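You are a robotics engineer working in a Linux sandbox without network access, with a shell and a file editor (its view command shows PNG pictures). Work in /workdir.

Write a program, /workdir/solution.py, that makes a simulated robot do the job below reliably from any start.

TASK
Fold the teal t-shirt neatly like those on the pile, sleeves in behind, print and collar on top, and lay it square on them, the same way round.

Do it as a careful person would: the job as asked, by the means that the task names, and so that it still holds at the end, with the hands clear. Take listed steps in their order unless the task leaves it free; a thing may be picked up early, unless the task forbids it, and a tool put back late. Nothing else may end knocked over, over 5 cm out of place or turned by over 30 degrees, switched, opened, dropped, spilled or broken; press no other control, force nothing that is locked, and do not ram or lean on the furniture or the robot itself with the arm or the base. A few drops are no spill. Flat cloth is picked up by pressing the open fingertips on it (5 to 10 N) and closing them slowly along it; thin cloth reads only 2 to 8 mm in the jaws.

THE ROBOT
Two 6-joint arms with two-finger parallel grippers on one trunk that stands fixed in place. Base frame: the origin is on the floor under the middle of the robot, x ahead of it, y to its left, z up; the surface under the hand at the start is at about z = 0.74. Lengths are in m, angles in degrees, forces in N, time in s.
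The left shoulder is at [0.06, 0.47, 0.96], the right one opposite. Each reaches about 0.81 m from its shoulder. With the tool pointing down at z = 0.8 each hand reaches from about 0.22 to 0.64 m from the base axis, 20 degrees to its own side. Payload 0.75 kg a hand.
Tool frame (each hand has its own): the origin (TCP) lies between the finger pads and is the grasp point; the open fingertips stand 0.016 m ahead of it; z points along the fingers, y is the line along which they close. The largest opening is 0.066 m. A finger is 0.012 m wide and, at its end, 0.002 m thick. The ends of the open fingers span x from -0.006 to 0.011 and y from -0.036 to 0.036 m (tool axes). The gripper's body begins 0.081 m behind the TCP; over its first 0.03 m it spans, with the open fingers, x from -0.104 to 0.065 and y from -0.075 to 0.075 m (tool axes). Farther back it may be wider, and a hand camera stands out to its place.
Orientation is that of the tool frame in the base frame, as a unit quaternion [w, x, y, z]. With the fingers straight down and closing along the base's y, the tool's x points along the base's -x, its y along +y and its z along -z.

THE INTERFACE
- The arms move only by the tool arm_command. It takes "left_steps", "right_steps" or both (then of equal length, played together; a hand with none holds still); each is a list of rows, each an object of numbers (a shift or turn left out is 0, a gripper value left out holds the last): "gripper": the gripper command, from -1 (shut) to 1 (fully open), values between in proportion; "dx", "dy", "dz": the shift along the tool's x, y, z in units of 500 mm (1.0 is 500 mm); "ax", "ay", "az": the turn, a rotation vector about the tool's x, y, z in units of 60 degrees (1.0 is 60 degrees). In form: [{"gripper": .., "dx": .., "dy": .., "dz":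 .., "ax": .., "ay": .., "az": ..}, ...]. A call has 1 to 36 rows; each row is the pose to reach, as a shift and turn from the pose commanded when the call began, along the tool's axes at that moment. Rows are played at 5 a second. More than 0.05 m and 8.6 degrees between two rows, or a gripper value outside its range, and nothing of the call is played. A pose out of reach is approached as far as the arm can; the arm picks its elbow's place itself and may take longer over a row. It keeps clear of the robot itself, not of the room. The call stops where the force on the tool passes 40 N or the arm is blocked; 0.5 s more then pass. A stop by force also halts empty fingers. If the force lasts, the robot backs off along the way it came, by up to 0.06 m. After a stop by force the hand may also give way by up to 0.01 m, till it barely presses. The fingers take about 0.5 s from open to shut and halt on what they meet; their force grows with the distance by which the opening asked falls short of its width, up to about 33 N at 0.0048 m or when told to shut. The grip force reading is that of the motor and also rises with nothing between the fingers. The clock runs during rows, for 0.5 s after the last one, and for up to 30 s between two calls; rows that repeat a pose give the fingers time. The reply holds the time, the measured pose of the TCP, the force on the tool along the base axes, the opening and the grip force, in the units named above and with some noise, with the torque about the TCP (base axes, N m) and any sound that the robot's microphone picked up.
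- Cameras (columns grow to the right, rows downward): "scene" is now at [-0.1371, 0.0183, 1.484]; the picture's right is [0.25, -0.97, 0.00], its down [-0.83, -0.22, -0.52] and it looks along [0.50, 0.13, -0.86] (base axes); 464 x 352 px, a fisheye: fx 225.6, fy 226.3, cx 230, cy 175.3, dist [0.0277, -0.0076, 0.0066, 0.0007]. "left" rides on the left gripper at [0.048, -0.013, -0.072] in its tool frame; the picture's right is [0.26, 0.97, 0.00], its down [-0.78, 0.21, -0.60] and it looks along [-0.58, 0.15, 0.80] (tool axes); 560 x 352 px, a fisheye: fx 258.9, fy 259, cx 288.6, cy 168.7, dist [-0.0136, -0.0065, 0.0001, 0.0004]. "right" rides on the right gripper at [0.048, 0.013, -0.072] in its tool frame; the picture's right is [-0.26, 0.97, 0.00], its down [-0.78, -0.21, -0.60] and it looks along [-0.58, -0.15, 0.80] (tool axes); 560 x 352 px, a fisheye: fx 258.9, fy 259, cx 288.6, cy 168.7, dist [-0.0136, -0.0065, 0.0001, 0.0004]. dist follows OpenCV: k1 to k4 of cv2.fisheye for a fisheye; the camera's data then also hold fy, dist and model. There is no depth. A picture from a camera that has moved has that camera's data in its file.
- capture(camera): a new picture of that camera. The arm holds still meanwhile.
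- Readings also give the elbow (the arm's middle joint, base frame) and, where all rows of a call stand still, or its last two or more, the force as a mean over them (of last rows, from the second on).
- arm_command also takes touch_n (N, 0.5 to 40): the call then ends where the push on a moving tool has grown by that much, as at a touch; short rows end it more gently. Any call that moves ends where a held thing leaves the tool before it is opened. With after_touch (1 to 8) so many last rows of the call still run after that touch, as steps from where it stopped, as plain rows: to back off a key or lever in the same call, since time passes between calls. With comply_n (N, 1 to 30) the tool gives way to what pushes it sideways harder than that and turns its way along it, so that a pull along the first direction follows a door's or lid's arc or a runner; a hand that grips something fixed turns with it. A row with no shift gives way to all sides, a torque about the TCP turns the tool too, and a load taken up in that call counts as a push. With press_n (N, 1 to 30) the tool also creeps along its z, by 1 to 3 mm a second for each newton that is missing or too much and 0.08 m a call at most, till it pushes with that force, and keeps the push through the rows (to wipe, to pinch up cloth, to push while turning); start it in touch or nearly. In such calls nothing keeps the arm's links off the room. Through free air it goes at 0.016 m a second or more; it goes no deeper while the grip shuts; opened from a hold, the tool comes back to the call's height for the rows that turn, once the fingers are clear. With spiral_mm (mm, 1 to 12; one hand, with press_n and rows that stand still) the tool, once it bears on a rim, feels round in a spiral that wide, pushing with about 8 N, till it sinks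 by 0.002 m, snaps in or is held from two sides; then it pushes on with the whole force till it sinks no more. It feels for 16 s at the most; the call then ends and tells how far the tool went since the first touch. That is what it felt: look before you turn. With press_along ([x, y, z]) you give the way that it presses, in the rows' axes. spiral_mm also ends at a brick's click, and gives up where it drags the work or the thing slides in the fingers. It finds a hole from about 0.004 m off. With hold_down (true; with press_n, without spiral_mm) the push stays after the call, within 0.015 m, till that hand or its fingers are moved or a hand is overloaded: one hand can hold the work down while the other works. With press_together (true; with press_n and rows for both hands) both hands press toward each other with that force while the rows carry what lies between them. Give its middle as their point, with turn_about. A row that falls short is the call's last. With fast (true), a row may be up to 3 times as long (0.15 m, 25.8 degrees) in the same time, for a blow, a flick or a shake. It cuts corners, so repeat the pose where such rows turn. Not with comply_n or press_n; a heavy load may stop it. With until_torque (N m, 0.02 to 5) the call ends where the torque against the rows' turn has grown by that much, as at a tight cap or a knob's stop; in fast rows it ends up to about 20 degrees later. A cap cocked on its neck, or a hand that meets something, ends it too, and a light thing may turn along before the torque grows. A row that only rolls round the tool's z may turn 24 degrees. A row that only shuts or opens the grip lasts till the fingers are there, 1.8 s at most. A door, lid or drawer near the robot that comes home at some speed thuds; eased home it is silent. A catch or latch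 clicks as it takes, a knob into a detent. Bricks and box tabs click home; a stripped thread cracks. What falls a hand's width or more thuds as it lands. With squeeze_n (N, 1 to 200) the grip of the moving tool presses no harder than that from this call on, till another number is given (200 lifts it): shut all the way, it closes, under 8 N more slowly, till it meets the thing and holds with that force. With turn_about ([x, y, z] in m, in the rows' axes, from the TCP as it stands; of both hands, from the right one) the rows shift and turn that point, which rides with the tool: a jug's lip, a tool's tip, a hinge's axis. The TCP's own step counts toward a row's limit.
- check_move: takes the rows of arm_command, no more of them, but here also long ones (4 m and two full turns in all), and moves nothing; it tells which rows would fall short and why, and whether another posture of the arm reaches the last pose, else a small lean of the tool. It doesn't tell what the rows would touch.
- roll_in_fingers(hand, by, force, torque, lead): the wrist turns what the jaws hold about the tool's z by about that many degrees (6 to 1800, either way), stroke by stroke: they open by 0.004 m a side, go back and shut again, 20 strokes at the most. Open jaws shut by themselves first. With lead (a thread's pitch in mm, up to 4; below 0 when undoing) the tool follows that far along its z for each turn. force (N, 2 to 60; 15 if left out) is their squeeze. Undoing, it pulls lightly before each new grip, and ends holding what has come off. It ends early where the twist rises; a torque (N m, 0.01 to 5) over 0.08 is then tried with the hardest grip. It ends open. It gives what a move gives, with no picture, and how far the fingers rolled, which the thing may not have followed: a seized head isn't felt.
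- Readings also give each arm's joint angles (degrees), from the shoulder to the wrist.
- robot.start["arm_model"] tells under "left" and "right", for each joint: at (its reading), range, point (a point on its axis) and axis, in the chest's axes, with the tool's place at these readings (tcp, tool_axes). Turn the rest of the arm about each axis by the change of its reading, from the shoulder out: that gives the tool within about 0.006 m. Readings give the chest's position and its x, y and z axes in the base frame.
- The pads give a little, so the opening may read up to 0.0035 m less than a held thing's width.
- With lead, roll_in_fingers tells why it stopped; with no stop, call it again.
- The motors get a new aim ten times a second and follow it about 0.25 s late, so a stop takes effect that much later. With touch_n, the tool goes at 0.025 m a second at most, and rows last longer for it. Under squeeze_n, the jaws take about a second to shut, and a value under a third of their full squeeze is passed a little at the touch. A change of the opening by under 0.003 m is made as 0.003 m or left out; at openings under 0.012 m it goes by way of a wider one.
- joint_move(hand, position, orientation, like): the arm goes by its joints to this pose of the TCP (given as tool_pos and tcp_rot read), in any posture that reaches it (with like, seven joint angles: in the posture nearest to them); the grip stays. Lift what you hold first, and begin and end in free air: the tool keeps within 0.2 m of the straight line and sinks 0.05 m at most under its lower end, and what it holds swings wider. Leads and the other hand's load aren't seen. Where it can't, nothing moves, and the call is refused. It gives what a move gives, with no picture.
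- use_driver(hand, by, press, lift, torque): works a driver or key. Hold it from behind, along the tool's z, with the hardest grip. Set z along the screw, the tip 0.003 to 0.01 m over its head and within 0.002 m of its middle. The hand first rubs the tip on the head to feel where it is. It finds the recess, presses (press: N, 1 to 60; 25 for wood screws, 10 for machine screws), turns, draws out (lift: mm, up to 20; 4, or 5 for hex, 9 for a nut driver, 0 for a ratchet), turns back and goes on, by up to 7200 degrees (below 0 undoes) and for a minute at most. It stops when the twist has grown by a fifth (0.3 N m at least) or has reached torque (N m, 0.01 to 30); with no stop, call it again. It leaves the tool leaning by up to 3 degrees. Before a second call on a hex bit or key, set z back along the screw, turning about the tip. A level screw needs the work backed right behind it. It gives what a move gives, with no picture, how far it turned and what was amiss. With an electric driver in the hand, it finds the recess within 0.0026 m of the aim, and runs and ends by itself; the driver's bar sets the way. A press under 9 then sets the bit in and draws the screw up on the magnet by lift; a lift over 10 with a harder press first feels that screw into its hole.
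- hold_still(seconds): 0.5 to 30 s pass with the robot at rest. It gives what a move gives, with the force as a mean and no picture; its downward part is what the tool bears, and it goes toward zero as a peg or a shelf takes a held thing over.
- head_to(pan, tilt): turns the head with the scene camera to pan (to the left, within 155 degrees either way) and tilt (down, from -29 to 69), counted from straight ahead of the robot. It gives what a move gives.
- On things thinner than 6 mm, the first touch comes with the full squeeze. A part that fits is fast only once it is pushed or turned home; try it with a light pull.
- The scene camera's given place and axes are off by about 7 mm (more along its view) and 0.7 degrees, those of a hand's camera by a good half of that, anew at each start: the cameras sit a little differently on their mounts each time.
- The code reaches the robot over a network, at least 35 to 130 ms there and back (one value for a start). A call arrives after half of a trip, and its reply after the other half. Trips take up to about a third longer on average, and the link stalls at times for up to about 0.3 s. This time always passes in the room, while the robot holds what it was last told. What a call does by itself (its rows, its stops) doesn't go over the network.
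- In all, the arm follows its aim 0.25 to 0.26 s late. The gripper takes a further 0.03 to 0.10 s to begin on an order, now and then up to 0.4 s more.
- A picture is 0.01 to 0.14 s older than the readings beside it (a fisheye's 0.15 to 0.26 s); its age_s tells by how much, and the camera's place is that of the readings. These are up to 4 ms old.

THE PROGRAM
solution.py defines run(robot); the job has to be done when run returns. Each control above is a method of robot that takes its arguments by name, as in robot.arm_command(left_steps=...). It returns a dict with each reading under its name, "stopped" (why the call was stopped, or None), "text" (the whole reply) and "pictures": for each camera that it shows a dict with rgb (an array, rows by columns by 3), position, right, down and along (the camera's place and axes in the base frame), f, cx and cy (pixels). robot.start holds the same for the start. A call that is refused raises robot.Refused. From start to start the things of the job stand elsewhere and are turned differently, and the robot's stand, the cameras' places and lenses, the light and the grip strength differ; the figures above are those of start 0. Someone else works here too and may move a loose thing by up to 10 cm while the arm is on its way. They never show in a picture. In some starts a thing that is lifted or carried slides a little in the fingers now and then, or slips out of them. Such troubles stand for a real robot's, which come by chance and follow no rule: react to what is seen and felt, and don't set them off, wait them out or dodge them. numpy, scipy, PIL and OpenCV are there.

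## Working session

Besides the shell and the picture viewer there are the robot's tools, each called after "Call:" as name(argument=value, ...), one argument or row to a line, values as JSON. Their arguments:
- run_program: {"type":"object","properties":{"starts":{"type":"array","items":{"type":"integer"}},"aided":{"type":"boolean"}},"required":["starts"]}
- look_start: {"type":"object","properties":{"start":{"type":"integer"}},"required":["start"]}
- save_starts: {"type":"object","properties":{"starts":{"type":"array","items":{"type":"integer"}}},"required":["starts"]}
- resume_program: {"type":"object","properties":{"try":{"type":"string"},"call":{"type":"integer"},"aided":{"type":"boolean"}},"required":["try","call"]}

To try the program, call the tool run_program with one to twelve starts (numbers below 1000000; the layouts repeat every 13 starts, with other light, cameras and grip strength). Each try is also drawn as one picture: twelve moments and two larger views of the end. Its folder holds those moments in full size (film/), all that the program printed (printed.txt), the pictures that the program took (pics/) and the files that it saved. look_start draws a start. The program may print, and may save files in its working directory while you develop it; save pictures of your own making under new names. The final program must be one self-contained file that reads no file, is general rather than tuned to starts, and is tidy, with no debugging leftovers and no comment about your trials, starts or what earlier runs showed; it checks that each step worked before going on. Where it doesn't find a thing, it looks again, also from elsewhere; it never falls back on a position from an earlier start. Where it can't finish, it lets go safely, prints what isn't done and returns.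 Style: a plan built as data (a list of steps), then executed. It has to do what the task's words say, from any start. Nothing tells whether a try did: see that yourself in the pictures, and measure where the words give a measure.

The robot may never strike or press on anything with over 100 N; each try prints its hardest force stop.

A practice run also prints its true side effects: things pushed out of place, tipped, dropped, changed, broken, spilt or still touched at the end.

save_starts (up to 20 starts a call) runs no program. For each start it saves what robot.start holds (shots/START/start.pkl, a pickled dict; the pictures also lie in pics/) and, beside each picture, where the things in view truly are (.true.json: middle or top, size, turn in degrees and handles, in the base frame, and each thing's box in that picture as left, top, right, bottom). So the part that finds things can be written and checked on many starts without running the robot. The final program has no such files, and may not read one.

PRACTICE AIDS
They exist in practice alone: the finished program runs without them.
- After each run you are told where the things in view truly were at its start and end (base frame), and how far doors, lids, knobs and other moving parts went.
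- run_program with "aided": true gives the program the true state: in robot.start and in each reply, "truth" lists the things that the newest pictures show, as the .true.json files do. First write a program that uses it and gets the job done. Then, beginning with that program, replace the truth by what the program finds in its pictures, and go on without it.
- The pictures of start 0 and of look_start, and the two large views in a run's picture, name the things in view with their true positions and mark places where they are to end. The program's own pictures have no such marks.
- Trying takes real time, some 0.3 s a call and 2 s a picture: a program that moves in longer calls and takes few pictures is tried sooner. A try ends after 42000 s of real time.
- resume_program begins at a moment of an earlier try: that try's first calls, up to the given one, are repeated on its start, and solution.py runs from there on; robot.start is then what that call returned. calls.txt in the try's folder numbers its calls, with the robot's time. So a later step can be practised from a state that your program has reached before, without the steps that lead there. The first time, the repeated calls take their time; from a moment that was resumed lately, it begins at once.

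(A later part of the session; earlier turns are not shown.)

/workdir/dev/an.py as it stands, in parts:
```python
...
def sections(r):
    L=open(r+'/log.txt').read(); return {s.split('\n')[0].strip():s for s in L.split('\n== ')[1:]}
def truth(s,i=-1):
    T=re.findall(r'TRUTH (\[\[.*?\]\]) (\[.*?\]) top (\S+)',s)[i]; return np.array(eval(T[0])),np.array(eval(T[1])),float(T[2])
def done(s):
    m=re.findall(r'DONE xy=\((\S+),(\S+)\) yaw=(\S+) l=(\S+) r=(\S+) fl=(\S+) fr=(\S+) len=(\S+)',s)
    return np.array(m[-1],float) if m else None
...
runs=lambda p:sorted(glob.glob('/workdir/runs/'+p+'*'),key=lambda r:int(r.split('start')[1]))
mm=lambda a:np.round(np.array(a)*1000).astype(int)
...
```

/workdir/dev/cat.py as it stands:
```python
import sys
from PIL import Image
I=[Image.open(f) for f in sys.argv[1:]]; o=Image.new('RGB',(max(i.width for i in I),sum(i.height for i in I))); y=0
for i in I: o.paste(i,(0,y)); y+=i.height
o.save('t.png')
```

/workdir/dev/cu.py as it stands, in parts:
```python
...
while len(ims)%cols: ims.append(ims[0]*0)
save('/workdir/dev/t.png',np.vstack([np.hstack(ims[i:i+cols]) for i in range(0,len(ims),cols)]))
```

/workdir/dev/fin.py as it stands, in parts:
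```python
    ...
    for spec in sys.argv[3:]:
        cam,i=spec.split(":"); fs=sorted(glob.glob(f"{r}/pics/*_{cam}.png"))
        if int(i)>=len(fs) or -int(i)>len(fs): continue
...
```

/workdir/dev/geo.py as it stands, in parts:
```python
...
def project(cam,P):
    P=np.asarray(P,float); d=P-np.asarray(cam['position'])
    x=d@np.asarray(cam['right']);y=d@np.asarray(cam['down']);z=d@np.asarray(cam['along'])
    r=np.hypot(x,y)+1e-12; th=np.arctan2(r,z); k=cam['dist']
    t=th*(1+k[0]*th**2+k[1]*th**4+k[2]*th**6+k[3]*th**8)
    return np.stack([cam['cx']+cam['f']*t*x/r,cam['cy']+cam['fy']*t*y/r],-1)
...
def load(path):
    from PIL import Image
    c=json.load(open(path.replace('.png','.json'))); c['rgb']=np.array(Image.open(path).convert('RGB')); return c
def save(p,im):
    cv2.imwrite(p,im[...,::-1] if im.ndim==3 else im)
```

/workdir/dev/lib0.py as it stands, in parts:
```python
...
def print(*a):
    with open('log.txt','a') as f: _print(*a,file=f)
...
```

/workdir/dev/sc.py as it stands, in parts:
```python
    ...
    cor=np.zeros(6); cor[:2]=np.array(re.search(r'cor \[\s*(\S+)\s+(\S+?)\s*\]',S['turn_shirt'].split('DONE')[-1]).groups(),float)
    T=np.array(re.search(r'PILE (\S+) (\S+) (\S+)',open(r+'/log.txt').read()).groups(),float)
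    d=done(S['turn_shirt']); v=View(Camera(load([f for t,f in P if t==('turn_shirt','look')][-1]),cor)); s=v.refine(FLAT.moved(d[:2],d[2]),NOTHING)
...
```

Call:
run_program(
  starts=[104,105,106,107,108,109,110,111,112,114,115,116],
  aided=true,
)

```text
start 104: the program ran to its end; ended at 136 s after 89 calls; force stops 0; side effects: none; picture: runs/017_start104/film.png
truly, at the start (base frame, m): teal t-shirt middle [0.423, 0.035, 0.742], its own corners (two of the hem, then the upper outer ends) [[0.192, 0.142, 0.742], [0.252, -0.153, 0.742], [0.567, -0.171, 0.743], [0.476, 0.281, 0.743]], the middle of its top edge [0.599, 0.071, 0.742], 100% lying open; folded teal t-shirt middle [0.344, -0.401, 0.791], turned -78.0 degrees; folded teal t-shirt middle [0.343, -0.392, 0.77], turned -76.0 degrees; folded teal t-shirt middle [0.34, -0.399, 0.75], turned -79.0 degrees
truly, at the end (base frame, m): teal t-shirt middle [0.343, -0.372, 0.806], its own corners (two of the hem, then the upper outer ends) [[0.413, -0.303, 0.785], [0.418, -0.353, 0.816], [0.37, -0.443, 0.818], [0.319, -0.322, 0.801]], the middle of its top edge [0.433, -0.365, 0.813], 31% lying open; folded teal t-shirt middle [0.34, -0.417, 0.791], turned -77.0 degrees; folded teal t-shirt middle [0.343, -0.392, 0.77], turned -76.0 degrees; folded teal t-shirt middle [0.34, -0.399, 0.75], turned -79.0 degrees
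The shirt lies folded on the pile.

start 105: the program ran to its end; ended at 148 s after 89 calls; force stops 0; side effects: none; picture: runs/017_start105/film.png
truly, at the start (base frame, m): teal t-shirt middle [0.453, 0.061, 0.742], its own corners (two of the hem, then the upper outer ends) [[0.244, 0.206, 0.742], [0.252, -0.095, 0.742], [0.56, -0.166, 0.743], [0.547, 0.294, 0.743]], the middle of its top edge [0.633, 0.066, 0.742], 100% lying open; folded teal t-shirt middle [0.348, -0.386, 0.791], turned -84.0 degrees; folded teal t-shirt middle [0.348, -0.378, 0.77], turned -83.0 degrees; folded teal t-shirt middle [0.343, -0.385, 0.75], turned -86.0 degrees
truly, at the end (base frame, m): teal t-shirt middle [0.347, -0.363, 0.809], its own corners (two of the hem, then the upper outer ends) [[0.42, -0.306, 0.806], [0.41, -0.409, 0.809], [0.371, -0.417, 0.82], [0.304, -0.296, 0.798]], the middle of its top edge [0.446, -0.362, 0.813], 33% lying open; folded teal t-shirt middle [0.348, -0.386, 0.791], turned -84.0 degrees; folded teal t-shirt middle [0.348, -0.378, 0.77], turned -83.0 degrees; folded teal t-shirt middle [0.343, -0.385, 0.75], turned -86.0 degrees
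The shirt lies folded on the pile.

start 106: the program ran to its end; ended at 142 s after 86 calls; force stops 0; side effects: none; picture: runs/017_start106/film.png
truly, at the start (base frame, m): teal t-shirt middle [0.423, 0.016, 0.742], its own corners (two of the hem, then the upper outer ends) [[0.241, 0.195, 0.742], [0.198, -0.103, 0.742], [0.49, -0.226, 0.743], [0.555, 0.23, 0.743]], the middle of its top edge [0.601, -0.009, 0.742], 100% lying open; folded teal t-shirt middle [0.357, -0.362, 0.791], turned -79.0 degrees; folded teal t-shirt middle [0.357, -0.353, 0.77], turned -77.0 degrees; folded teal t-shirt middle [0.353, -0.361, 0.75], turned -80.0 degrees
truly, at the end (base frame, m): teal t-shirt middle [0.359, -0.35, 0.813], its own corners (two of the hem, then the upper outer ends) [[0.441, -0.308, 0.808], [0.443, -0.38, 0.812], [0.342, -0.414, 0.81], [0.335, -0.336, 0.806]], the middle of its top edge [0.455, -0.36, 0.803], 30% lying open; folded teal t-shirt middle [0.357, -0.362, 0.791], turned -79.0 degrees; folded teal t-shirt middle [0.357, -0.353, 0.77], turned -77.0 degrees; folded teal t-shirt middle [0.353, -0.361, 0.75], turned -80.0 degrees
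The shirt lies folded on the pile.

start 107: the program ran to its end; ended at 146 s after 94 calls; force stops 0; side effects: none; picture: runs/017_start107/film.png
truly, at the start (base frame, m): teal t-shirt middle [0.474, -0.041, 0.742], its own corners (two of the hem, then the upper outer ends) [[0.275, 0.117, 0.742], [0.263, -0.184, 0.742], [0.566, -0.275, 0.743], [0.583, 0.185, 0.743]], the middle of its top edge [0.654, -0.048, 0.742], 100% lying open; folded teal t-shirt middle [0.453, -0.484, 0.791], turned -112.0 degrees
truly, at the end (base frame, m): teal t-shirt middle [0.458, -0.471, 0.816], its own corners (two of the hem, then the upper outer ends) [[0.54, -0.472, 0.808], [0.516, -0.511, 0.816], [0.403, -0.545, 0.821], [0.466, -0.432, 0.81]], the middle of its top edge [0.538, -0.515, 0.807], 29% lying open; folded teal t-shirt middle [0.453, -0.484, 0.791], turned -112.0 degrees; folded teal t-shirt middle [0.453, -0.48, 0.77], turned -111.0 degrees; folded teal t-shirt middle [0.445, -0.484, 0.75], turned -114.0 degrees
The shirt lies folded on the pile.

start 108: the program ran to its end; ended at 142 s after 88 calls; force stops 0; side effects: none; picture: runs/017_start108/film.png
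truly, at the start (base frame, m): teal t-shirt middle [0.495, -0.087, 0.742], its own corners (two of the hem, then the upper outer ends) [[0.26, 0.011, 0.742], [0.332, -0.282, 0.742], [0.648, -0.286, 0.743], [0.538, 0.161, 0.743]], the middle of its top edge [0.67, -0.044, 0.742], 100% lying open; folded teal t-shirt middle [0.367, -0.467, 0.791], turned -102.0 degrees; folded teal t-shirt middle [0.368, -0.462, 0.77], turned -101.0 degrees; folded teal t-shirt middle [0.36, -0.467, 0.75], turned -104.0 degrees
truly, at the end (base frame, m): teal t-shirt middle [0.372, -0.445, 0.807], its own corners (two of the hem, then the upper outer ends) [[0.44, -0.397, 0.809], [0.443, -0.465, 0.814], [0.398, -0.502, 0.811], [0.353, -0.376, 0.812]], the middle of its top edge [0.477, -0.461, 0.797], 32% lying open; folded teal t-shirt middle [0.367, -0.467, 0.791], turned -102.0 degrees; folded teal t-shirt middle [0.367, -0.462, 0.77], turned -101.0 degrees; folded teal t-shirt middle [0.36, -0.467, 0.75], turned -104.0 degrees
The shirt lies folded on the pile.

start 109: the program ran to its end; ended at 147 s after 88 calls; force stops 0; side effects: none; picture: runs/017_start109/film.png
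truly, at the start (base frame, m): teal t-shirt middle [0.484, 0.015, 0.742], its own corners (two of the hem, then the upper outer ends) [[0.344, 0.227, 0.742], [0.24, -0.056, 0.743], [0.5, -0.235, 0.743], [0.658, 0.197, 0.743]], the middle of its top edge [0.654, -0.047, 0.742], 100% lying open; folded teal t-shirt middle [0.38, -0.409, 0.791], turned -60.0 degrees; folded teal t-shirt middle [0.376, -0.408, 0.77], turned -59.0 degrees
truly, at the end (base frame, m): teal t-shirt middle [0.368, -0.379, 0.808], its own corners (two of the hem, then the upper outer ends) [[0.414, -0.293, 0.801], [0.447, -0.321, 0.815], [0.417, -0.405, 0.817], [0.326, -0.349, 0.813]], the middle of its top edge [0.458, -0.362, 0.815], 30% lying open; folded teal t-shirt middle [0.38, -0.411, 0.791], turned -60.0 degrees; folded teal t-shirt middle [0.376, -0.408, 0.77], turned -59.0 degrees; folded teal t-shirt middle [0.375, -0.414, 0.75], turned -61.0 degrees
The shirt lies folded on the pile.

start 110: the program ran to its end; ended at 139 s after 89 calls; force stops 0; side effects: none; picture: runs/017_start110/film.png
truly, at the start (base frame, m): teal t-shirt middle [0.426, -0.061, 0.742], its own corners (two of the hem, then the upper outer ends) [[0.225, 0.095, 0.742], [0.216, -0.206, 0.742], [0.52, -0.294, 0.743], [0.534, 0.166, 0.743]], the middle of its top edge [0.606, -0.067, 0.742], 100% lying open; folded teal t-shirt middle [0.365, -0.437, 0.791], turned -110.0 degrees; folded teal t-shirt middle [0.365, -0.433, 0.77], turned -109.0 degrees; folded teal t-shirt middle [0.357, -0.437, 0.75], turned -111.0 degrees
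truly, at the end (base frame, m): teal t-shirt middle [0.362, -0.431, 0.814], its own corners (two of the hem, then the upper outer ends) [[0.451, -0.421, 0.808], [0.413, -0.488, 0.817], [0.366, -0.488, 0.817], [0.343, -0.395, 0.806]], the middle of its top edge [0.452, -0.477, 0.803], 31% lying open; folded teal t-shirt middle [0.365, -0.437, 0.791], turned -110.0 degrees; folded teal t-shirt middle [0.365, -0.433, 0.77], turned -109.0 degrees; folded teal t-shirt middle [0.357, -0.437, 0.75], turned -111.0 degrees
The shirt lies folded on the pile.

start 111: the program ran to its end; ended at 141 s after 89 calls; force stops 0; side effects: none; picture: runs/017_start111/film.png
truly, at the start (base frame, m): teal t-shirt middle [0.441, -0.047, 0.742], its own corners (two of the hem, then the upper outer ends) [[0.215, 0.069, 0.742], [0.262, -0.228, 0.742], [0.577, -0.259, 0.743], [0.504, 0.196, 0.743]], the middle of its top edge [0.619, -0.019, 0.742], 100% lying open; folded teal t-shirt middle [0.346, -0.446, 0.791], turned -72.0 degrees; folded teal t-shirt middle [0.344, -0.437, 0.77], turned -71.0 degrees; folded teal t-shirt middle [0.341, -0.445, 0.75], turned -73.0 degrees
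truly, at the end (base frame, m): teal t-shirt middle [0.338, -0.419, 0.812], its own corners (two of the hem, then the upper outer ends) [[0.384, -0.336, 0.806], [0.395, -0.372, 0.809], [0.392, -0.443, 0.823], [0.285, -0.372, 0.809]], the middle of its top edge [0.437, -0.403, 0.816], 29% lying open; folded teal t-shirt middle [0.346, -0.446, 0.791], turned -72.0 degrees; folded teal t-shirt middle [0.344, -0.437, 0.77], turned -71.0 degrees; folded teal t-shirt middle [0.341, -0.445, 0.75], turned -73.0 degrees
The shirt lies folded on the pile.

start 112: the program ran to its end; ended at 160 s after 112 calls; force stops 1, the hardest at 42 N; side effects: none; picture: runs/017_start112/film.png
truly, at the start (base frame, m): teal t-shirt middle [0.433, -0.077, 0.742], its own corners (two of the hem, then the upper outer ends) [[0.211, 0.048, 0.742], [0.247, -0.251, 0.742], [0.561, -0.293, 0.743], [0.505, 0.164, 0.743]], the middle of its top edge [0.612, -0.055, 0.742], 100% lying open; folded teal t-shirt middle [0.363, -0.419, 0.791], turned -71.0 degrees; folded teal t-shirt middle [0.361, -0.41, 0.77], turned -70.0 degrees; folded teal t-shirt middle [0.358, -0.418, 0.75], turned -72.0 degrees
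truly, at the end (base frame, m): teal t-shirt middle [0.36, -0.4, 0.814], its own corners (two of the hem, then the upper outer ends) [[0.422, -0.344, 0.809], [0.41, -0.446, 0.814], [0.35, -0.447, 0.812], [0.355, -0.386, 0.806]], the middle of its top edge [0.456, -0.382, 0.799], 30% lying open; folded teal t-shirt middle [0.363, -0.419, 0.791], turned -71.0 degrees; folded teal t-shirt middle [0.361, -0.41, 0.77], turned -70.0 degrees; folded teal t-shirt middle [0.358, -0.418, 0.75], turned -72.0 degrees
Could not fold it in half: stopped in row 4 (left hand): the force on the tool passed its limit at 42 N (the readings are from after the stop); the commanded pose is now the measured one. Trying again.
The shirt lies folded on the pile.

start 114: the program ran to its end; ended at 141 s after 90 calls; force stops 0; side effects: none; picture: runs/017_start114/film.png
truly, at the start (base frame, m): teal t-shirt middle [0.428, 0.04, 0.742], its own corners (two of the hem, then the upper outer ends) [[0.189, 0.127, 0.742], [0.275, -0.162, 0.742], [0.591, -0.152, 0.743], [0.46, 0.29, 0.743]], the middle of its top edge [0.601, 0.091, 0.742], 100% lying open; folded teal t-shirt middle [0.351, -0.337, 0.791], turned -114.0 degrees; folded teal t-shirt middle [0.35, -0.334, 0.77], turned -113.0 degrees; folded teal t-shirt middle [0.342, -0.337, 0.75], turned -116.0 degrees
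truly, at the end (base frame, m): teal t-shirt middle [0.352, -0.324, 0.812], its own corners (two of the hem, then the upper outer ends) [[0.461, -0.298, 0.805], [0.427, -0.394, 0.818], [0.312, -0.362, 0.815], [0.398, -0.251, 0.806]], the middle of its top edge [0.422, -0.385, 0.814], 32% lying open; folded teal t-shirt middle [0.351, -0.337, 0.791], turned -114.0 degrees; folded teal t-shirt middle [0.35, -0.334, 0.77], turned -113.0 degrees; folded teal t-shirt middle [0.342, -0.337, 0.75], turned -116.0 degrees
The shirt lies folded on the pile.

start 115: the program ran to its end; ended at 149 s after 93 calls; force stops 0; side effects: none; picture: runs/017_start115/film.png
truly, at the start (base frame, m): teal t-shirt middle [0.502, -0.089, 0.742], its own corners (two of the hem, then the upper outer ends) [[0.292, 0.056, 0.742], [0.301, -0.245, 0.742], [0.609, -0.316, 0.743], [0.596, 0.144, 0.743]], the middle of its top edge [0.682, -0.084, 0.742], 100% lying open; folded teal t-shirt middle [0.517, -0.494, 0.791], turned -90.0 degrees; folded teal t-shirt middle [0.518, -0.49, 0.77], turned -89.0 degrees; folded teal t-shirt middle [0.513, -0.496, 0.75], turned -92.0 degrees
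truly, at the end (base frame, m): teal t-shirt middle [0.514, -0.471, 0.806], its own corners (two of the hem, then the upper outer ends) [[0.593, -0.44, 0.809], [0.573, -0.482, 0.815], [0.539, -0.551, 0.802], [0.523, -0.4, 0.767]], the middle of its top edge [0.614, -0.483, 0.805], 31% lying open; folded teal t-shirt middle [0.517, -0.494, 0.791], turned -90.0 degrees; folded teal t-shirt middle [0.518, -0.49, 0.77], turned -89.0 degrees; folded teal t-shirt middle [0.513, -0.496, 0.75], turned -92.0 degrees
The shirt lies folded on the pile.

start 116: the program ran to its end; ended at 148 s after 94 calls; force stops 0; side effects: none; picture: runs/017_start116/film.png
truly, at the start (base frame, m): teal t-shirt middle [0.401, 0.07, 0.742], its own corners (two of the hem, then the upper outer ends) [[0.198, 0.224, 0.742], [0.194, -0.077, 0.742], [0.498, -0.162, 0.743], [0.505, 0.298, 0.743]], the middle of its top edge [0.581, 0.067, 0.742], 100% lying open; folded teal t-shirt middle [0.337, -0.327, 0.791], turned -72.0 degrees; folded teal t-shirt middle [0.335, -0.318, 0.77], turned -71.0 degrees; folded teal t-shirt middle [0.332, -0.326, 0.75], turned -73.0 degrees
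truly, at the end (base frame, m): teal t-shirt middle [0.333, -0.311, 0.808], its own corners (two of the hem, then the upper outer ends) [[0.4, -0.277, 0.808], [0.376, -0.355, 0.817], [0.371, -0.399, 0.802], [0.327, -0.225, 0.741]], the middle of its top edge [0.431, -0.3, 0.8], 32% lying open; folded teal t-shirt middle [0.337, -0.334, 0.791], turned -71.0 degrees; folded teal t-shirt middle [0.335, -0.318, 0.77], turned -71.0 degrees; folded teal t-shirt middle [0.332, -0.326, 0.75], turned -73.0 degrees
The shirt lies folded on the pile.
```

```bash
cd /workdir/dev; cat > fin2.py <<'E'
import sys,glob,os,re
from geo import *
from an import runs,sections,mm
# fin2.py RUN cols [before]: final hand-camera picture in the pile's axes, camera offset taken from the 'before' picture
cols=int(sys.argv[2]); ims=[]; res=float(os.environ.get('RES',0.001)); h=float(os.environ.get('H',0.145))
def tagged(r,cam):
    tags=[l.split()[3] for l in open(r+'/log.txt') if l.startswith('PIC '+cam)]
    return dict(zip(tags,sorted(glob.glob(f'{r}/pics/*_{cam}.png'))[1:]))
def rect(c,ctr,a,z,res,h):
    u=np.array([np.cos(a),np.sin(a),0]); v=np.array([-u[1],u[0],0]); g=np.arange(h,-h,-res)
    uv=project(c,np.array([*ctr,z])+g[:,None,None]*u+g[None,:,None]*v).astype(np.float32); return cv2.remap(c['rgb'],uv[...,0],uv[...,1],cv2.INTER_CUBIC),g
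def teal(im):
    from scipy.ndimage import binary_fill_holes
    f=cv2.GaussianBlur(im.astype(np.float32),(0,0),1); m=binary_fill_holes((f[...,1]>1.25*f[...,0]+3)&(f[...,2]>1.15*f[...,0]))
    n,l,st,_=cv2.connectedComponentsWithStats(m.astype(np.uint8)); return l==1+np.argmax(st[1:,4])
for r in [r for p in sys.argv[1].split(',') for r in runs(p)]:
    if os.environ.get('S') and r.split('start')[1] not in os.environ['S'].split(','): continue
    T=tagged(r,'right'); L=open(r+'/log.txt').read()
    if 'final' not in T or 'before' not in T: continue
    x,y,a=map(float,re.findall(r'PILE (\S+) (\S+) (\S+)',L)[-1]); a=np.radians(a); R=np.array([[np.cos(a),np.sin(a)],[-np.sin(a),np.cos(a)]])
    im,g=rect(load(T['before']),(x,y),a,0.79,0.001,0.17); m=teal(im); us=g[m.sum(1)>15]; vs=g[m.sum(0)>15]
    off=np.array([us.max()-0.097,(vs.max()+vs.min())/2-0.003]); ctr=np.array([x,y])+R.T@off
    im,g=rect(load(T['final']),ctr,a,0.815,res,h); m=teal(im)
    if len(sys.argv)>3: im,g=rect(load(T['before']),ctr,a,0.795,res,h)
    im=np.clip(im*(205/np.percentile(im,97)),0,255).astype(np.uint8)
    px=lambda u,v:(int((h-v)/res),int((h-u)/res))
    cv2.rectangle(im,px(0.0995,0.09),px(-0.0995,-0.09),(255,0,0),1)
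    t=re.findall(r'neck|TRUTH .*?\]\] (\[.*?\]) top (\S+) corners (\[\[.*?\]\]) mid (\[.*?\]) open (\S+)',L)[-1]
    for p in eval(t[2]): cv2.circle(im,px(*(R@(np.array(p[:2])-[x,y]))),3,(255,255,255),-1)
    cv2.circle(im,px(*(R@(np.array(eval(t[0])[:2])-[x,y]))),3,(255,0,255),-1)
    cv2.putText(im,r.split('start')[1],(3,14),0,0.5,(120,0,0)); ims.append(im)
    row=lambda u:g[m[int((h-u)/res)]]
    print(r.split('start')[1],'off',mm(off),'pile',mm([np.ptp(us),np.ptp(vs)]),'L',mm([row(u).max() if len(row(u)) else 0 for u in (-0.05,0,0.05)]),'R',mm([row(u).min() if len(row(u)) else 0 for u in (-0.05,0,0.05)]),'u',mm(g[m.sum(1)*res>0.06][[0,-1]]),'top',mm(float(t[1])-.801),'open',t[4])
while len(ims)%cols: ims.append(ims[0]*0)
save('/workdir/dev/t.png',np.vstack([np.hstack(ims[i:i+cols]) for i in range(0,len(ims),cols)]))
E
python3 fin2.py 017 6 | cut -c1-150; cp t.png t2.png; S=104,107,109,110,114,115 python3 fin2.py 017 6 before >/dev/null; python3 cat.py t2.png t.png 2>/dev/null || cat cat.py
```

```text
104 off [22 -7] pile [186 170] L [107 121 121] R [-86 -87 -86] u [100 -87] top 38 open 0.31
105 off [-4  8] pile [190 175] L [116 129 124] R [-78 -91 -86] u [101 -86] top 31 open 0.33
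106 off [-4 -7] pile [190 173] L [110 105 103] R [-73 -90 -98] u [103 -87] top 42 open 0.3
107 off [-17  -2] pile [186 170] L [109 115 114] R [-70 -87 -87] u [ 97 -83] top 52 open 0.29
108 off [-10  -5] pile [185 169] L [115 122 123] R [-78 -83 -79] u [103 -85] top 38 open 0.32
109 off [-15   5] pile [184 168] L [115 126 122] R [-72 -75 -75] u [107 -78] top 34 open 0.3
110 off [  3 -13] pile [187 169] L [107 116 100] R [-83 -91 -91] u [101 -84] top 36 open 0.31
111 off [-4  7] pile [185 170] L [113 122 122] R [-72 -76 -76] u [ 98 -85] top 38 open 0.29
112 off [ -1 -20] pile [191 176] L [117 118 120] R [-71 -77 -77] u [102 -88] top 36 open 0.3
114 off [-8  3] pile [188 171] L [111 112 115] R [-82 -96 -91] u [ 96 -86] top 36 open 0.32
115 off [-13   0] pile [186 170] L [117 120 113] R [-71 -76 -78] u [ 99 -84] top 46 open 0.31
116 off [ 11 -11] pile [188 173] L [118 118 110] R [-73 -82 -91] u [ 97 -87] top 37 open 0.32
```

View /workdir/dev/t.png

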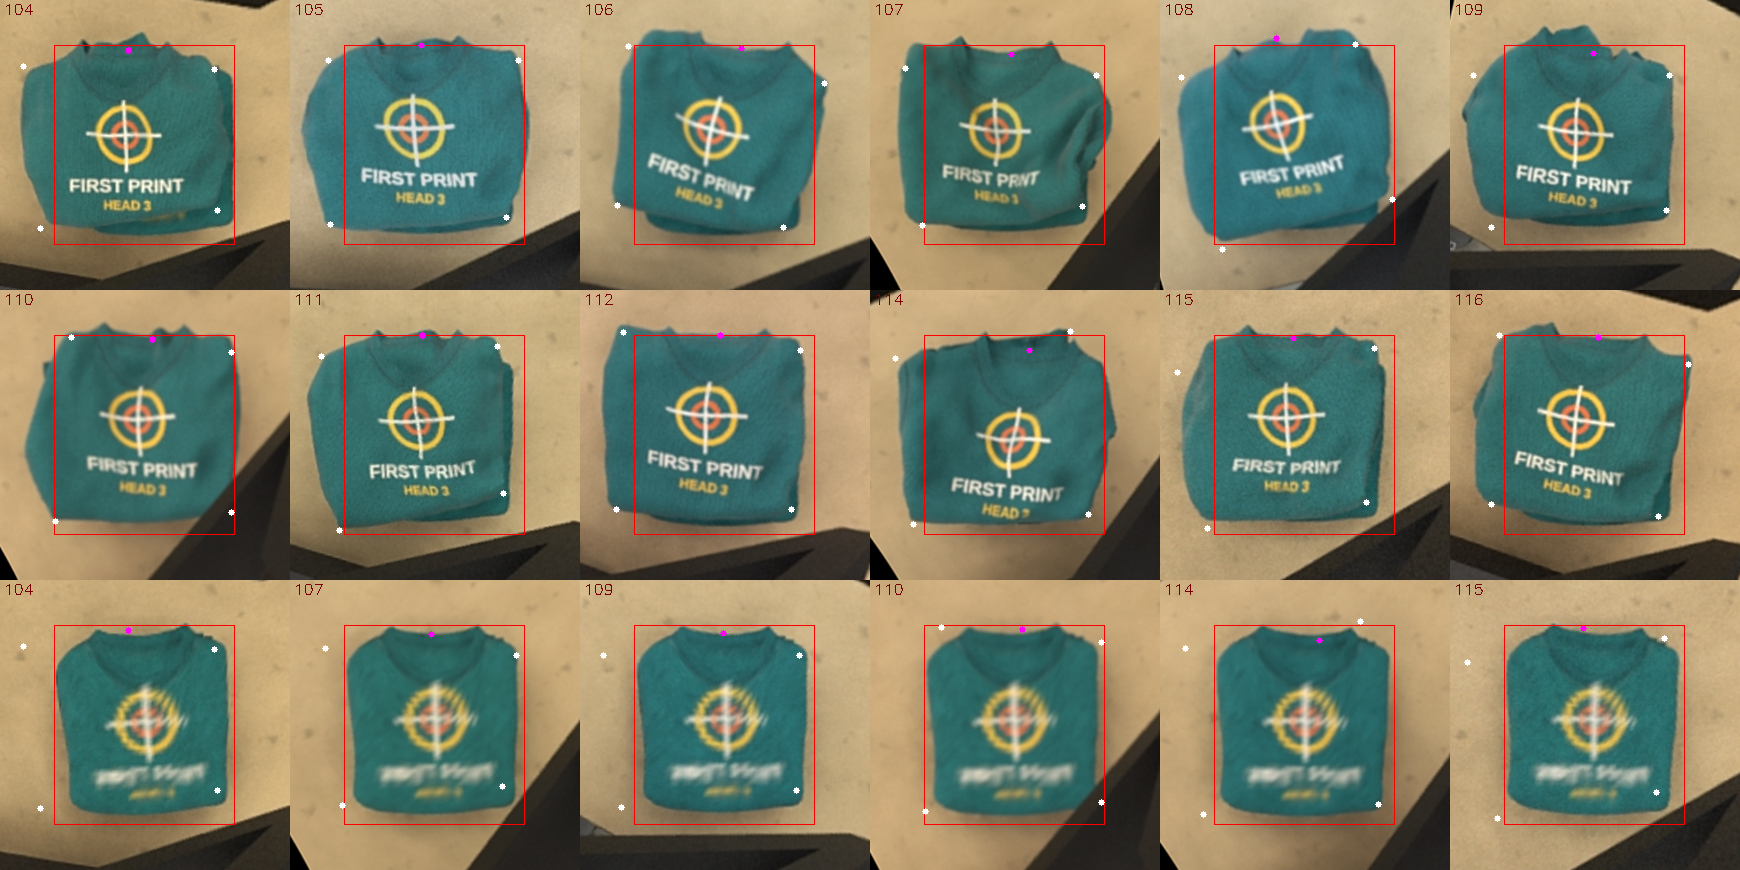

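```bash
cd /workdir/dev; cat > cl.py <<'E'
import re,sys,numpy as np
from an import *
hd=lambda a:np.array([np.cos(np.radians(a)),np.sin(np.radians(a))])
for r in [r for p in sys.argv[1:] for r in runs(p)]:
    S=sections(r)
    if 'draw_on_pile' not in S or 'DONE' not in S['draw_on_pile']: continue
    s=S['draw_on_pile']; d=done(S['bring_to_pile']); P=np.array(re.findall(r'pile xy=\((\S+),(\S+)\) yaw=(\S+)',S['bring_to_pile'])[-1],float)
    T=np.array(re.findall(r'TOP \[\s*(\S+)\s+(\S+)\s+(\S+)\s+(\S+?)\s*\]',s)[0],float); R=np.array([hd(T[3]),hd(T[3]+90)]); Rp=np.array([hd(d[2]),hd(d[2]+90)])
    pr=np.array(re.findall(r'print \[\s*(\S+)\s+(\S+?)\s*\] (\S+)',s),float); aims=np.array(re.findall(r'r aim=\[\s*(\S+)\s+(\S+?)\s*\] h=(\S+) err=\[\s*(\S+)\s+(\S+)',s),float)
    mid=P[:2]+0.012*hd(P[2]); m=np.array(eval(re.findall(r'mid (\[.*?\])',s)[-1]))[:2]; i=[k for k,a in enumerate(aims) if abs(a[2]-0.087)<0.002][0]
    print(r.split('start')[1],'w,l',mm([2*d[3],d[7]]),'yaw',round(d[2]-T[3]),'pileerr',mm(R@(mid-T[:2])),'proff',mm(Rp@(pr[0,:2]-d[:2])),round(pr[0,2]-d[2]),'short',mm(R@(pr[1,:2]-mid)),'move',mm(R@(aims[i+1,:2]-aims[i,:2])),'endhand',mm(R@(aims[i+1,:2]+aims[i+1,3:]/1000-T[:2])),'final',mm(R@(pr[-1,:2]-mid)),round(pr[-1,2]-T[3]),'truemid',mm(R@(m-T[:2])))
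E
python3 cl.py 017; python3 hw.py 017
cat > cu2.py <<'E'
import sys,glob,os,re
from geo import *
from an import runs
# cu2.py RUN cols step tag... : left-camera close-ups
ims=[]; cols=int(sys.argv[2]); x0,x1,y0,y1=map(int,os.environ.get('C','120,440,0,260').split(',')); cam=os.environ.get('CAM','left')
for r in runs(sys.argv[1]):
    if os.environ.get('S') and r.split('start')[1] not in os.environ['S'].split(','): continue
    tags=[]
    for l in open(r+'/log.txt'):
        if l.startswith('=='): step=l.split()[1]
        if l.startswith('PIC '+cam): tags.append((step,l.split()[3]))
    T=dict(zip(tags,sorted(glob.glob(f'{r}/pics/*_{cam}.png'))[1:]))
    for t in sys.argv[4:]:
        if (sys.argv[3],t) not in T: ims.append(np.zeros((y1-y0,x1-x0,3),np.uint8)); continue
        im=load(T[sys.argv[3],t])['rgb']; im=np.ascontiguousarray(np.clip(im*(235/np.percentile(im,97)),0,255).astype(np.uint8)[y0:y1,x0:x1])
        cv2.putText(im,r.split('start')[1]+' '+t,(3,14),0,0.5,(255,255,0)); ims.append(im)
while len(ims)%cols: ims.append(ims[0]*0)
save('/workdir/dev/t.png',np.vstack([np.hstack(ims[i:i+cols]) for i in range(0,len(ims),cols)]))
E
S=104,105,106,108,109 C=130,430,20,240 python3 cu2.py 017 5 fold_half pressed shut held opened after
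```

```text
104 w,l [182 177] yaw 15 pileerr [7 1] proff [-11  14] -1 short [ 3 38] move [-14 -24] endhand [-47 -75] final [-14  18] -2 truemid [ 5 29]
105 w,l [198 175] yaw 8 pileerr [ 7 -3] proff [-15  18] 10 short [ 0 28] move [-15 -10] endhand [-44 -71] final [-9 20] 3 truemid [ 1 23]
106 w,l [182 183] yaw 9 pileerr [-3 -6] proff [-25  14] 21 short [-11  17] move [-13  -3] endhand [-47 -53] final [-16  16] 2 truemid [ 4 11]
107 w,l [176 157] yaw 20 pileerr [ 3 -2] proff [ 4 16] -2 short [-16  30] move [ 20 -13] endhand [-18 -57] final [-13  15] -16 truemid [ 0 14]
108 w,l [182 183] yaw 14 pileerr [-1  0] proff [-9 18] 8 short [ 1 27] move [-10  -7] endhand [-61 -70] final [-7 21] 13 truemid [ 0 23]
109 w,l [176 172] yaw 15 pileerr [ 1 -6] proff [-12  16] 14 short [-3 30] move [ -9 -16] endhand [-47 -74] final [-15  19] -3 truemid [ 5 32]
110 w,l [184 185] yaw 8 pileerr [ 1 -8] proff [-6  4] 3 short [ 5 22] move [-12 -18] endhand [-47 -76] final [-8  4] 1 truemid [-5  5]
111 w,l [166 185] yaw 17 pileerr [9 8] proff [0 8] 1 short [ 7 36] move [ -7 -28] endhand [-41 -68] final [-7 13] 5 truemid [ 1 28]
112 w,l [170 167] yaw 12 pileerr [6 5] proff [-3 10] -1 short [ 0 20] move [ -5 -10] endhand [-45 -59] final [-3 12] -5 truemid [ 3 19]
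114 w,l [198 179] yaw 13 pileerr [-10   1] proff [-30   3] -12 short [-6  3] move [-24  -2] endhand [-67 -58] final [-26  -2] -1 truemid [-4 12]
115 w,l [184 186] yaw 9 pileerr [ 1 -6] proff [-20  12] 1 short [-10  15] move [-11  -3] endhand [-37 -48] final [-11  20] 2 truemid [-3 23]
116 w,l [170 176] yaw 12 pileerr [7 1] proff [-11  15] 3 short [ 6 24] move [-17  -8] endhand [-53 -55] final [-7 15] -5 truemid [ 1 16]
104 r 76 | turn_s [74 76 78 78] [74 73 77 80] | fold_h [71 81 78] [110 112 108] | bring_ [83 90 84] [ 95 109 100]
105 r 78 | turn_s [76 76 79 80] [82 77 81 87] | fold_h [ 94  99 100] [96 99 97] | bring_ [89 97 98] [ 96 110 109]
106 r 83 | turn_s [85 82 81 83] [83 73 77 81] | fold_h [91 91 93] [81 91 95] | bring_ [92 94 96] [87 95 98]
107 r 80 | turn_s [78 79 80 82] [73 68 76 75] | fold_h [82 93 94] [84 96 92] | bring_ [95 99 96] [61 89 80]
108 r 81 | turn_s [86 81 83 85] [71 64 67 71] | fold_h [71 88 89] [ 88 111 105] | bring_ [72 77 79] [ 90 111 111]
109 r 85 | turn_s [80 80 82 81] [72 64 70 73] | fold_h [ 92 101  95] [79 94 87] | bring_ [ 88  98 101] [86 96 92]
110 r 79 | turn_s [83 74 75 74] [85 72 73 74] | fold_h [ 84 101  87] [86 88 95] | bring_ [75 94 82] [ 95  96 100]
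111 r 65 | turn_s [78 74 76 76] [72 66 66 68] | fold_h [ 89 101  99] [74 70 70] | bring_ [75 86 81] [90 90 95]
112 r 81 | turn_s [77 74 79 78] [75 75 79 81] | fold_h [85 89 87] [84 87 87] | bring_ [85 87 86] [86 93 92]
114 r 83 | turn_s [99 93 93 92] [86 79 80 71] | fold_h [102 104 105] [79 89 99] | bring_ [109 111 111] [70 83 94]
115 r 86 | turn_s [77 79 79 82] [71 65 68 76] | fold_h [119 126 117] [48 74 68] | bring_ [ 97 108 101] [64 84 84]
116 r 77 | turn_s [71 73 76 78] [80 75 83 88] | fold_h [76 85 91] [85 95 91] | bring_ [78 84 87] [ 90 102 100]
```

View /workdir/dev/t.png

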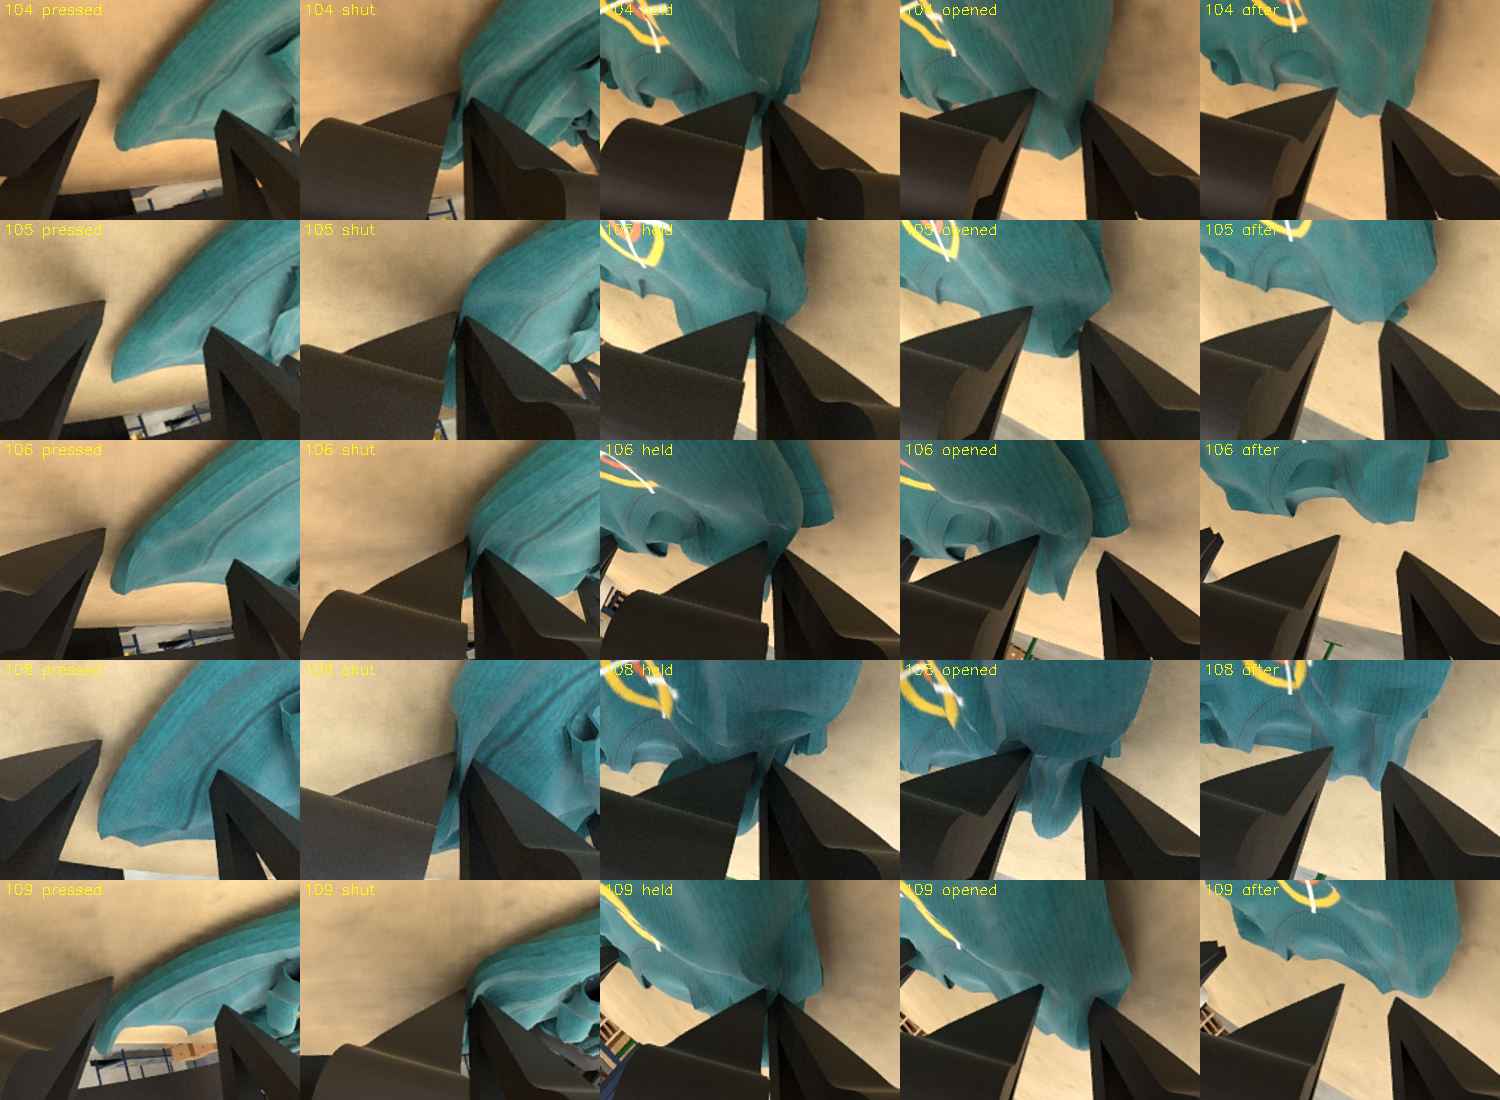

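```bash
cd /workdir/dev; cat > sv.py <<'E'
import re,sys,numpy as np
from an import *
hd=lambda a:np.array([np.cos(np.radians(a)),np.sin(np.radians(a))])
# sleeve tips (distance below neck, v toward own side) : left, right ; hem corners v toward own side
for r in [r for p in sys.argv[1:] for r in runs(p)]:
    S=sections(r); out=[r.split('start')[1]]
    for k in ('turn_strip','fold_half','draw_on_pile'):
        d=done(S.get(k,''))
        if d is None: continue
        c,n,z=truth(S[k]); a=d[2]; sg=-1 if k=='turn_strip' else 1
        if k=='draw_on_pile': a=float(re.findall(r'pile xy=\(\S+\) yaw=(\S+)',S[k])[-1])
        q=(c-n)[:,:2]; u=-q@hd(a); v=q@hd(a+90)*sg
        out+=['|',k[:6],'L',mm([u[3],v[3]]),'R',mm([u[2],-v[2]])]
        if k!='draw_on_pile': out+=['hem',mm([v[0],-v[1]])]
    print(*out)
E
python3 sv.py 013 014 015 016 017 | sed 's/  */ /g; s/\[ /[/g'
```

```text
52 | turn_s L [68 -57] R [82 40] hem [2 88] | fold_h L [-36 -49] R [-57 34] hem [13 84] | draw_o L [53 -48] R [39 22]
53 | turn_s L [84 -47] R [55 4] hem [30 9] | fold_h L [25 -36] R [30 3] hem [33 7] | draw_o L [36 -29] R [38 -8]
54 | turn_s L [66 -54] R [75 1] hem [10 65] | fold_h L [1 5] R [100 14] hem [21 55] | draw_o L [58 6] R [157 40]
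55 | turn_s L [81 -63] R [115 45] hem [9 75] | fold_h L [9 -28] R [84 60] hem [11 44] | draw_o L [49 -31] R [114 95]
56 | turn_s L [76 -51] R [97 -17] hem [18 9] | fold_h L [-33 -37] R [-38 -27] hem [21 -9] | draw_o L [60 -45] R [56 -27]
57 | turn_s L [73 -63] R [72 4] hem [2 18] | fold_h L [-23 -38] R [60 62] hem [19 6] | draw_o L [38 -30] R [121 80]
58 | turn_s L [79 -58] R [86 30] hem [7 64] | fold_h L [7 -35] R [0 48] hem [19 38] | draw_o L [56 -46] R [47 55]
59 | turn_s L [82 -57] R [81 13] hem [25 80]
61 | turn_s L [66 -39] R [69 29] hem [8 78] | fold_h L [27 -35] R [34 41] hem [12 63] | draw_o L [56 -25] R [62 29]
62 | turn_s L [67 -47] R [67 10] hem [7 35] | fold_h L [64 -38] R [127 64] hem [21 12] | draw_o L [57 -16] R [125 44]
63 | turn_s L [77 -45] R [84 -36] hem [20 58] | fold_h L [-4 -36] R [3 -43] hem [20 49] | draw_o L [55 -43] R [70 -42]
64 | turn_s L [71 -44] R [64 42] hem [15 36] | fold_h L [-35 -32] R [-59 13] hem [23 20] | draw_o L [55 -40] R [37 19]
65 | turn_s L [112 -25] R [93 28] hem [69 98] | fold_h L [-31 -13] R [-54 34] hem [72 103] | draw_o L [16 -43] R [-2 82]
66 | turn_s L [75 -60] R [62 34] hem [16 35] | fold_h L [-42 -40] R [-52 7] hem [32 9] | draw_o L [57 -28] R [58 -2]
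67 | turn_s L [88 -42] R [99 22] hem [20 59] | fold_h L [2 -25] R [-39 36] hem [42 5] | draw_o L [68 -14] R [40 36]
68 | turn_s L [82 -63] R [135 100] hem [27 116] | fold_h L [-64 -39] R [27 134] hem [35 104] | draw_o L [-95 -11] R [85 160]
69 | turn_s L [72 -25] R [58 30] hem [29 89] | fold_h L [-60 -17] R [-79 38] hem [41 77] | draw_o L [-60 -23] R [-77 31]
70 | turn_s L [76 -52] R [67 30] hem [12 42] | fold_h L [-42 -39] R [-57 16] hem [17 30] | draw_o L [52 -22] R [48 -5]
71 | turn_s L [76 -46] R [85 25] hem [29 68] | fold_h L [-54 -31] R [-62 10] hem [26 68] | draw_o L [68 -29] R [60 -1]
72 | turn_s L [86 -70] R [85 41] hem [25 132] | fold_h L [-60 -37] R [-84 -3] hem [62 96] | draw_o L [43 -4] R [43 -32]
73 | turn_s L [71 -43] R [58 27] hem [17 24] | fold_h L [-59 -39] R [-86 35] hem [27 8] | draw_o L [-53 -48] R [-82 36]
75 | turn_s L [72 -39] R [69 50] hem [21 55] | fold_h L [-63 -32] R [-86 52] hem [31 3] | draw_o L [-61 -29] R [-86 38]
76 | turn_s L [81 -51] R [104 -6] hem [31 48] | fold_h L [-46 -35] R [-22 -3] hem [47 29] | draw_o L [53 -12] R [81 -25]
77 | turn_s L [68 -42] R [108 30] hem [6 49] | fold_h L [-54 -35] R [-85 28] hem [10 41] | draw_o L [54 -25] R [43 22]
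78 | turn_s L [79 -58] R [100 25] hem [23 89] | fold_h L [112 32] R [48 83] hem [37 91] | draw_o L [121 50] R [110 44]
79 | turn_s L [78 -43] R [58 -65] hem [22 46] | fold_h L [77 22] R [59 12] hem [24 51] | draw_o L [66 57] R [48 -22]
80 | turn_s L [74 -59] R [102 -41] hem [15 16] | fold_h L [51 -42] R [67 16] hem [17 19] | draw_o L [56 -22] R [84 6]
81 | turn_s L [79 -63] R [94 38] hem [33 102] | fold_h L [22 -16] R [124 86] hem [19 104] | draw_o L [52 11] R [155 112]
82 | turn_s L [78 -24] R [53 -78] hem [60 21] | fold_h L [73 36] R [96 -6] hem [61 21] | draw_o L [60 71] R [91 -33]
83 | turn_s L [70 -46] R [69 -59] hem [18 10] | fold_h L [90 23] R [74 22] hem [23 10] | draw_o L [55 68] R [42 -17]
84 | turn_s L [83 -73] R [60 44] hem [-9 22] | fold_h L [75 -54] R [64 17] hem [6 4] | draw_o L [77 -35] R [65 -3]
85 | turn_s L [93 -53] R [67 -61] hem [39 42] | fold_h L [28 0] R [-1 -100] hem [95 -17] | draw_o L [81 -47] R [47 -70]
86 | turn_s L [71 -43] R [83 -61] hem [26 2] | fold_h L [84 12] R [53 5] hem [29 -3] | draw_o L [57 55] R [59 -15]
88 | turn_s L [70 -29] R [64 51] hem [37 49] | fold_h L [73 32] R [100 44] hem [42 39] | draw_o L [45 66] R [100 43]
89 | turn_s L [79 -48] R [57 -55] hem [19 51] | fold_h L [61 -32] R [48 -34] hem [40 27] | draw_o L [64 -40] R [58 -49]
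90 | turn_s L [63 -30] R [81 -49] hem [25 7] | fold_h L [24 -15] R [60 44] hem [42 -10] | draw_o L [43 1] R [82 38]
91 | turn_s L [66 -48] R [115 -5] hem [27 28] | fold_h L [98 48] R [75 83] hem [35 37] | draw_o L [86 77] R [120 44]
92 | turn_s L [79 -53] R [72 -20] hem [29 72] | fold_h L [113 30] R [71 32] hem [41 66] | draw_o L [91 76] R [54 18]
93 | turn_s L [78 -32] R [102 -15] hem [15 16] | fold_h L [83 91] R [94 80] hem [18 9] | draw_o L [87 117] R [69 11]
94
95 | turn_s L [65 -54] R [74 -8] hem [10 76] | fold_h L [77 10] R [39 24] hem [2 69] | draw_o L [63 53] R [53 15]
96 | turn_s L [81 -46] R [68 -33] hem [31 36] | fold_h L [96 43] R [79 42] hem [32 35] | draw_o L [66 87] R [88 24]
97 | turn_s L [63 -44] R [90 -36] hem [23 56] | fold_h L [96 31] R [84 69] hem [26 49] | draw_o L [102 44] R [80 62]
98 | turn_s L [61 -50] R [75 -24] hem [12 73] | fold_h L [121 32] R [83 35] hem [11 74] | draw_o L [85 99] R [63 -3]
99 | turn_s L [55 -39] R [94 -31] hem [23 44] | fold_h L [92 54] R [85 47] hem [15 36] | draw_o L [83 98] R [91 29]
101
102 | turn_s L [70 -60] R [76 -14] hem [12 41] | fold_h L [136 17] R [65 102] hem [23 31] | draw_o L [129 40] R [85 44]
103 | turn_s L [75 -47] R [88 -18] hem [28 64] | fold_h L [99 37] R [81 48] hem [32 61] | draw_o L [90 71] R [67 41]
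104 | turn_s L [74 -57] R [85 -38] hem [20 23] | fold_h L [127 20] R [87 96] hem [13 28] | draw_o L [102 67] R [79 62]
105 | turn_s L [83 -55] R [92 -22] hem [24 67] | fold_h L [146 58] R [102 65] hem [24 66] | draw_o L [134 81] R [81 47]
106 | turn_s L [80 -53] R [106 -32] hem [26 41] | fold_h L [132 13] R [119 50] hem [32 34] | draw_o L [113 46] R [121 32]
107 | turn_s L [68 -52] R [95 -36] hem [14 28] | fold_h L [113 21] R [120 74] hem [14 25] | draw_o L [98 50] R [114 78]
108 | turn_s L [66 -47] R [79 -46] hem [38 34] | fold_h L [139 32] R [75 57] hem [30 37] | draw_o L [139 57] R [69 57]
109 | turn_s L [75 -55] R [100 -35] hem [23 28] | fold_h L [127 32] R [87 53] hem [25 19] | draw_o L [107 79] R [57 16]
110 | turn_s L [101 -66] R [104 -33] hem [31 47] | fold_h L [153 21] R [88 50] hem [30 43] | draw_o L [131 39] R [77 40]
111 | turn_s L [92 -59] R [76 -38] hem [28 23] | fold_h L [140 54] R [85 59] hem [29 11] | draw_o L [133 80] R [56 23]
112 | turn_s L [83 -58] R [93 -36] hem [23 56] | fold_h L [108 1] R [123 41] hem [22 55] | draw_o L [97 29] R [121 27]
114 | turn_s L [65 -16] R [112 -41] hem [63 51] | fold_h L [82 93] R [122 35] hem [69 42] | draw_o L [75 114] R [110 22]
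115 | turn_s L [86 -52] R [109 -11] hem [27 14] | fold_h L [98 79] R [80 69] hem [34 10] | draw_o L [91 83] R [75 68]
116 | turn_s L [73 -54] R [107 -25] hem [4 54] | fold_h L [69 61] R [90 97] hem [6 48] | draw_o L [73 106] R [90 73]
```

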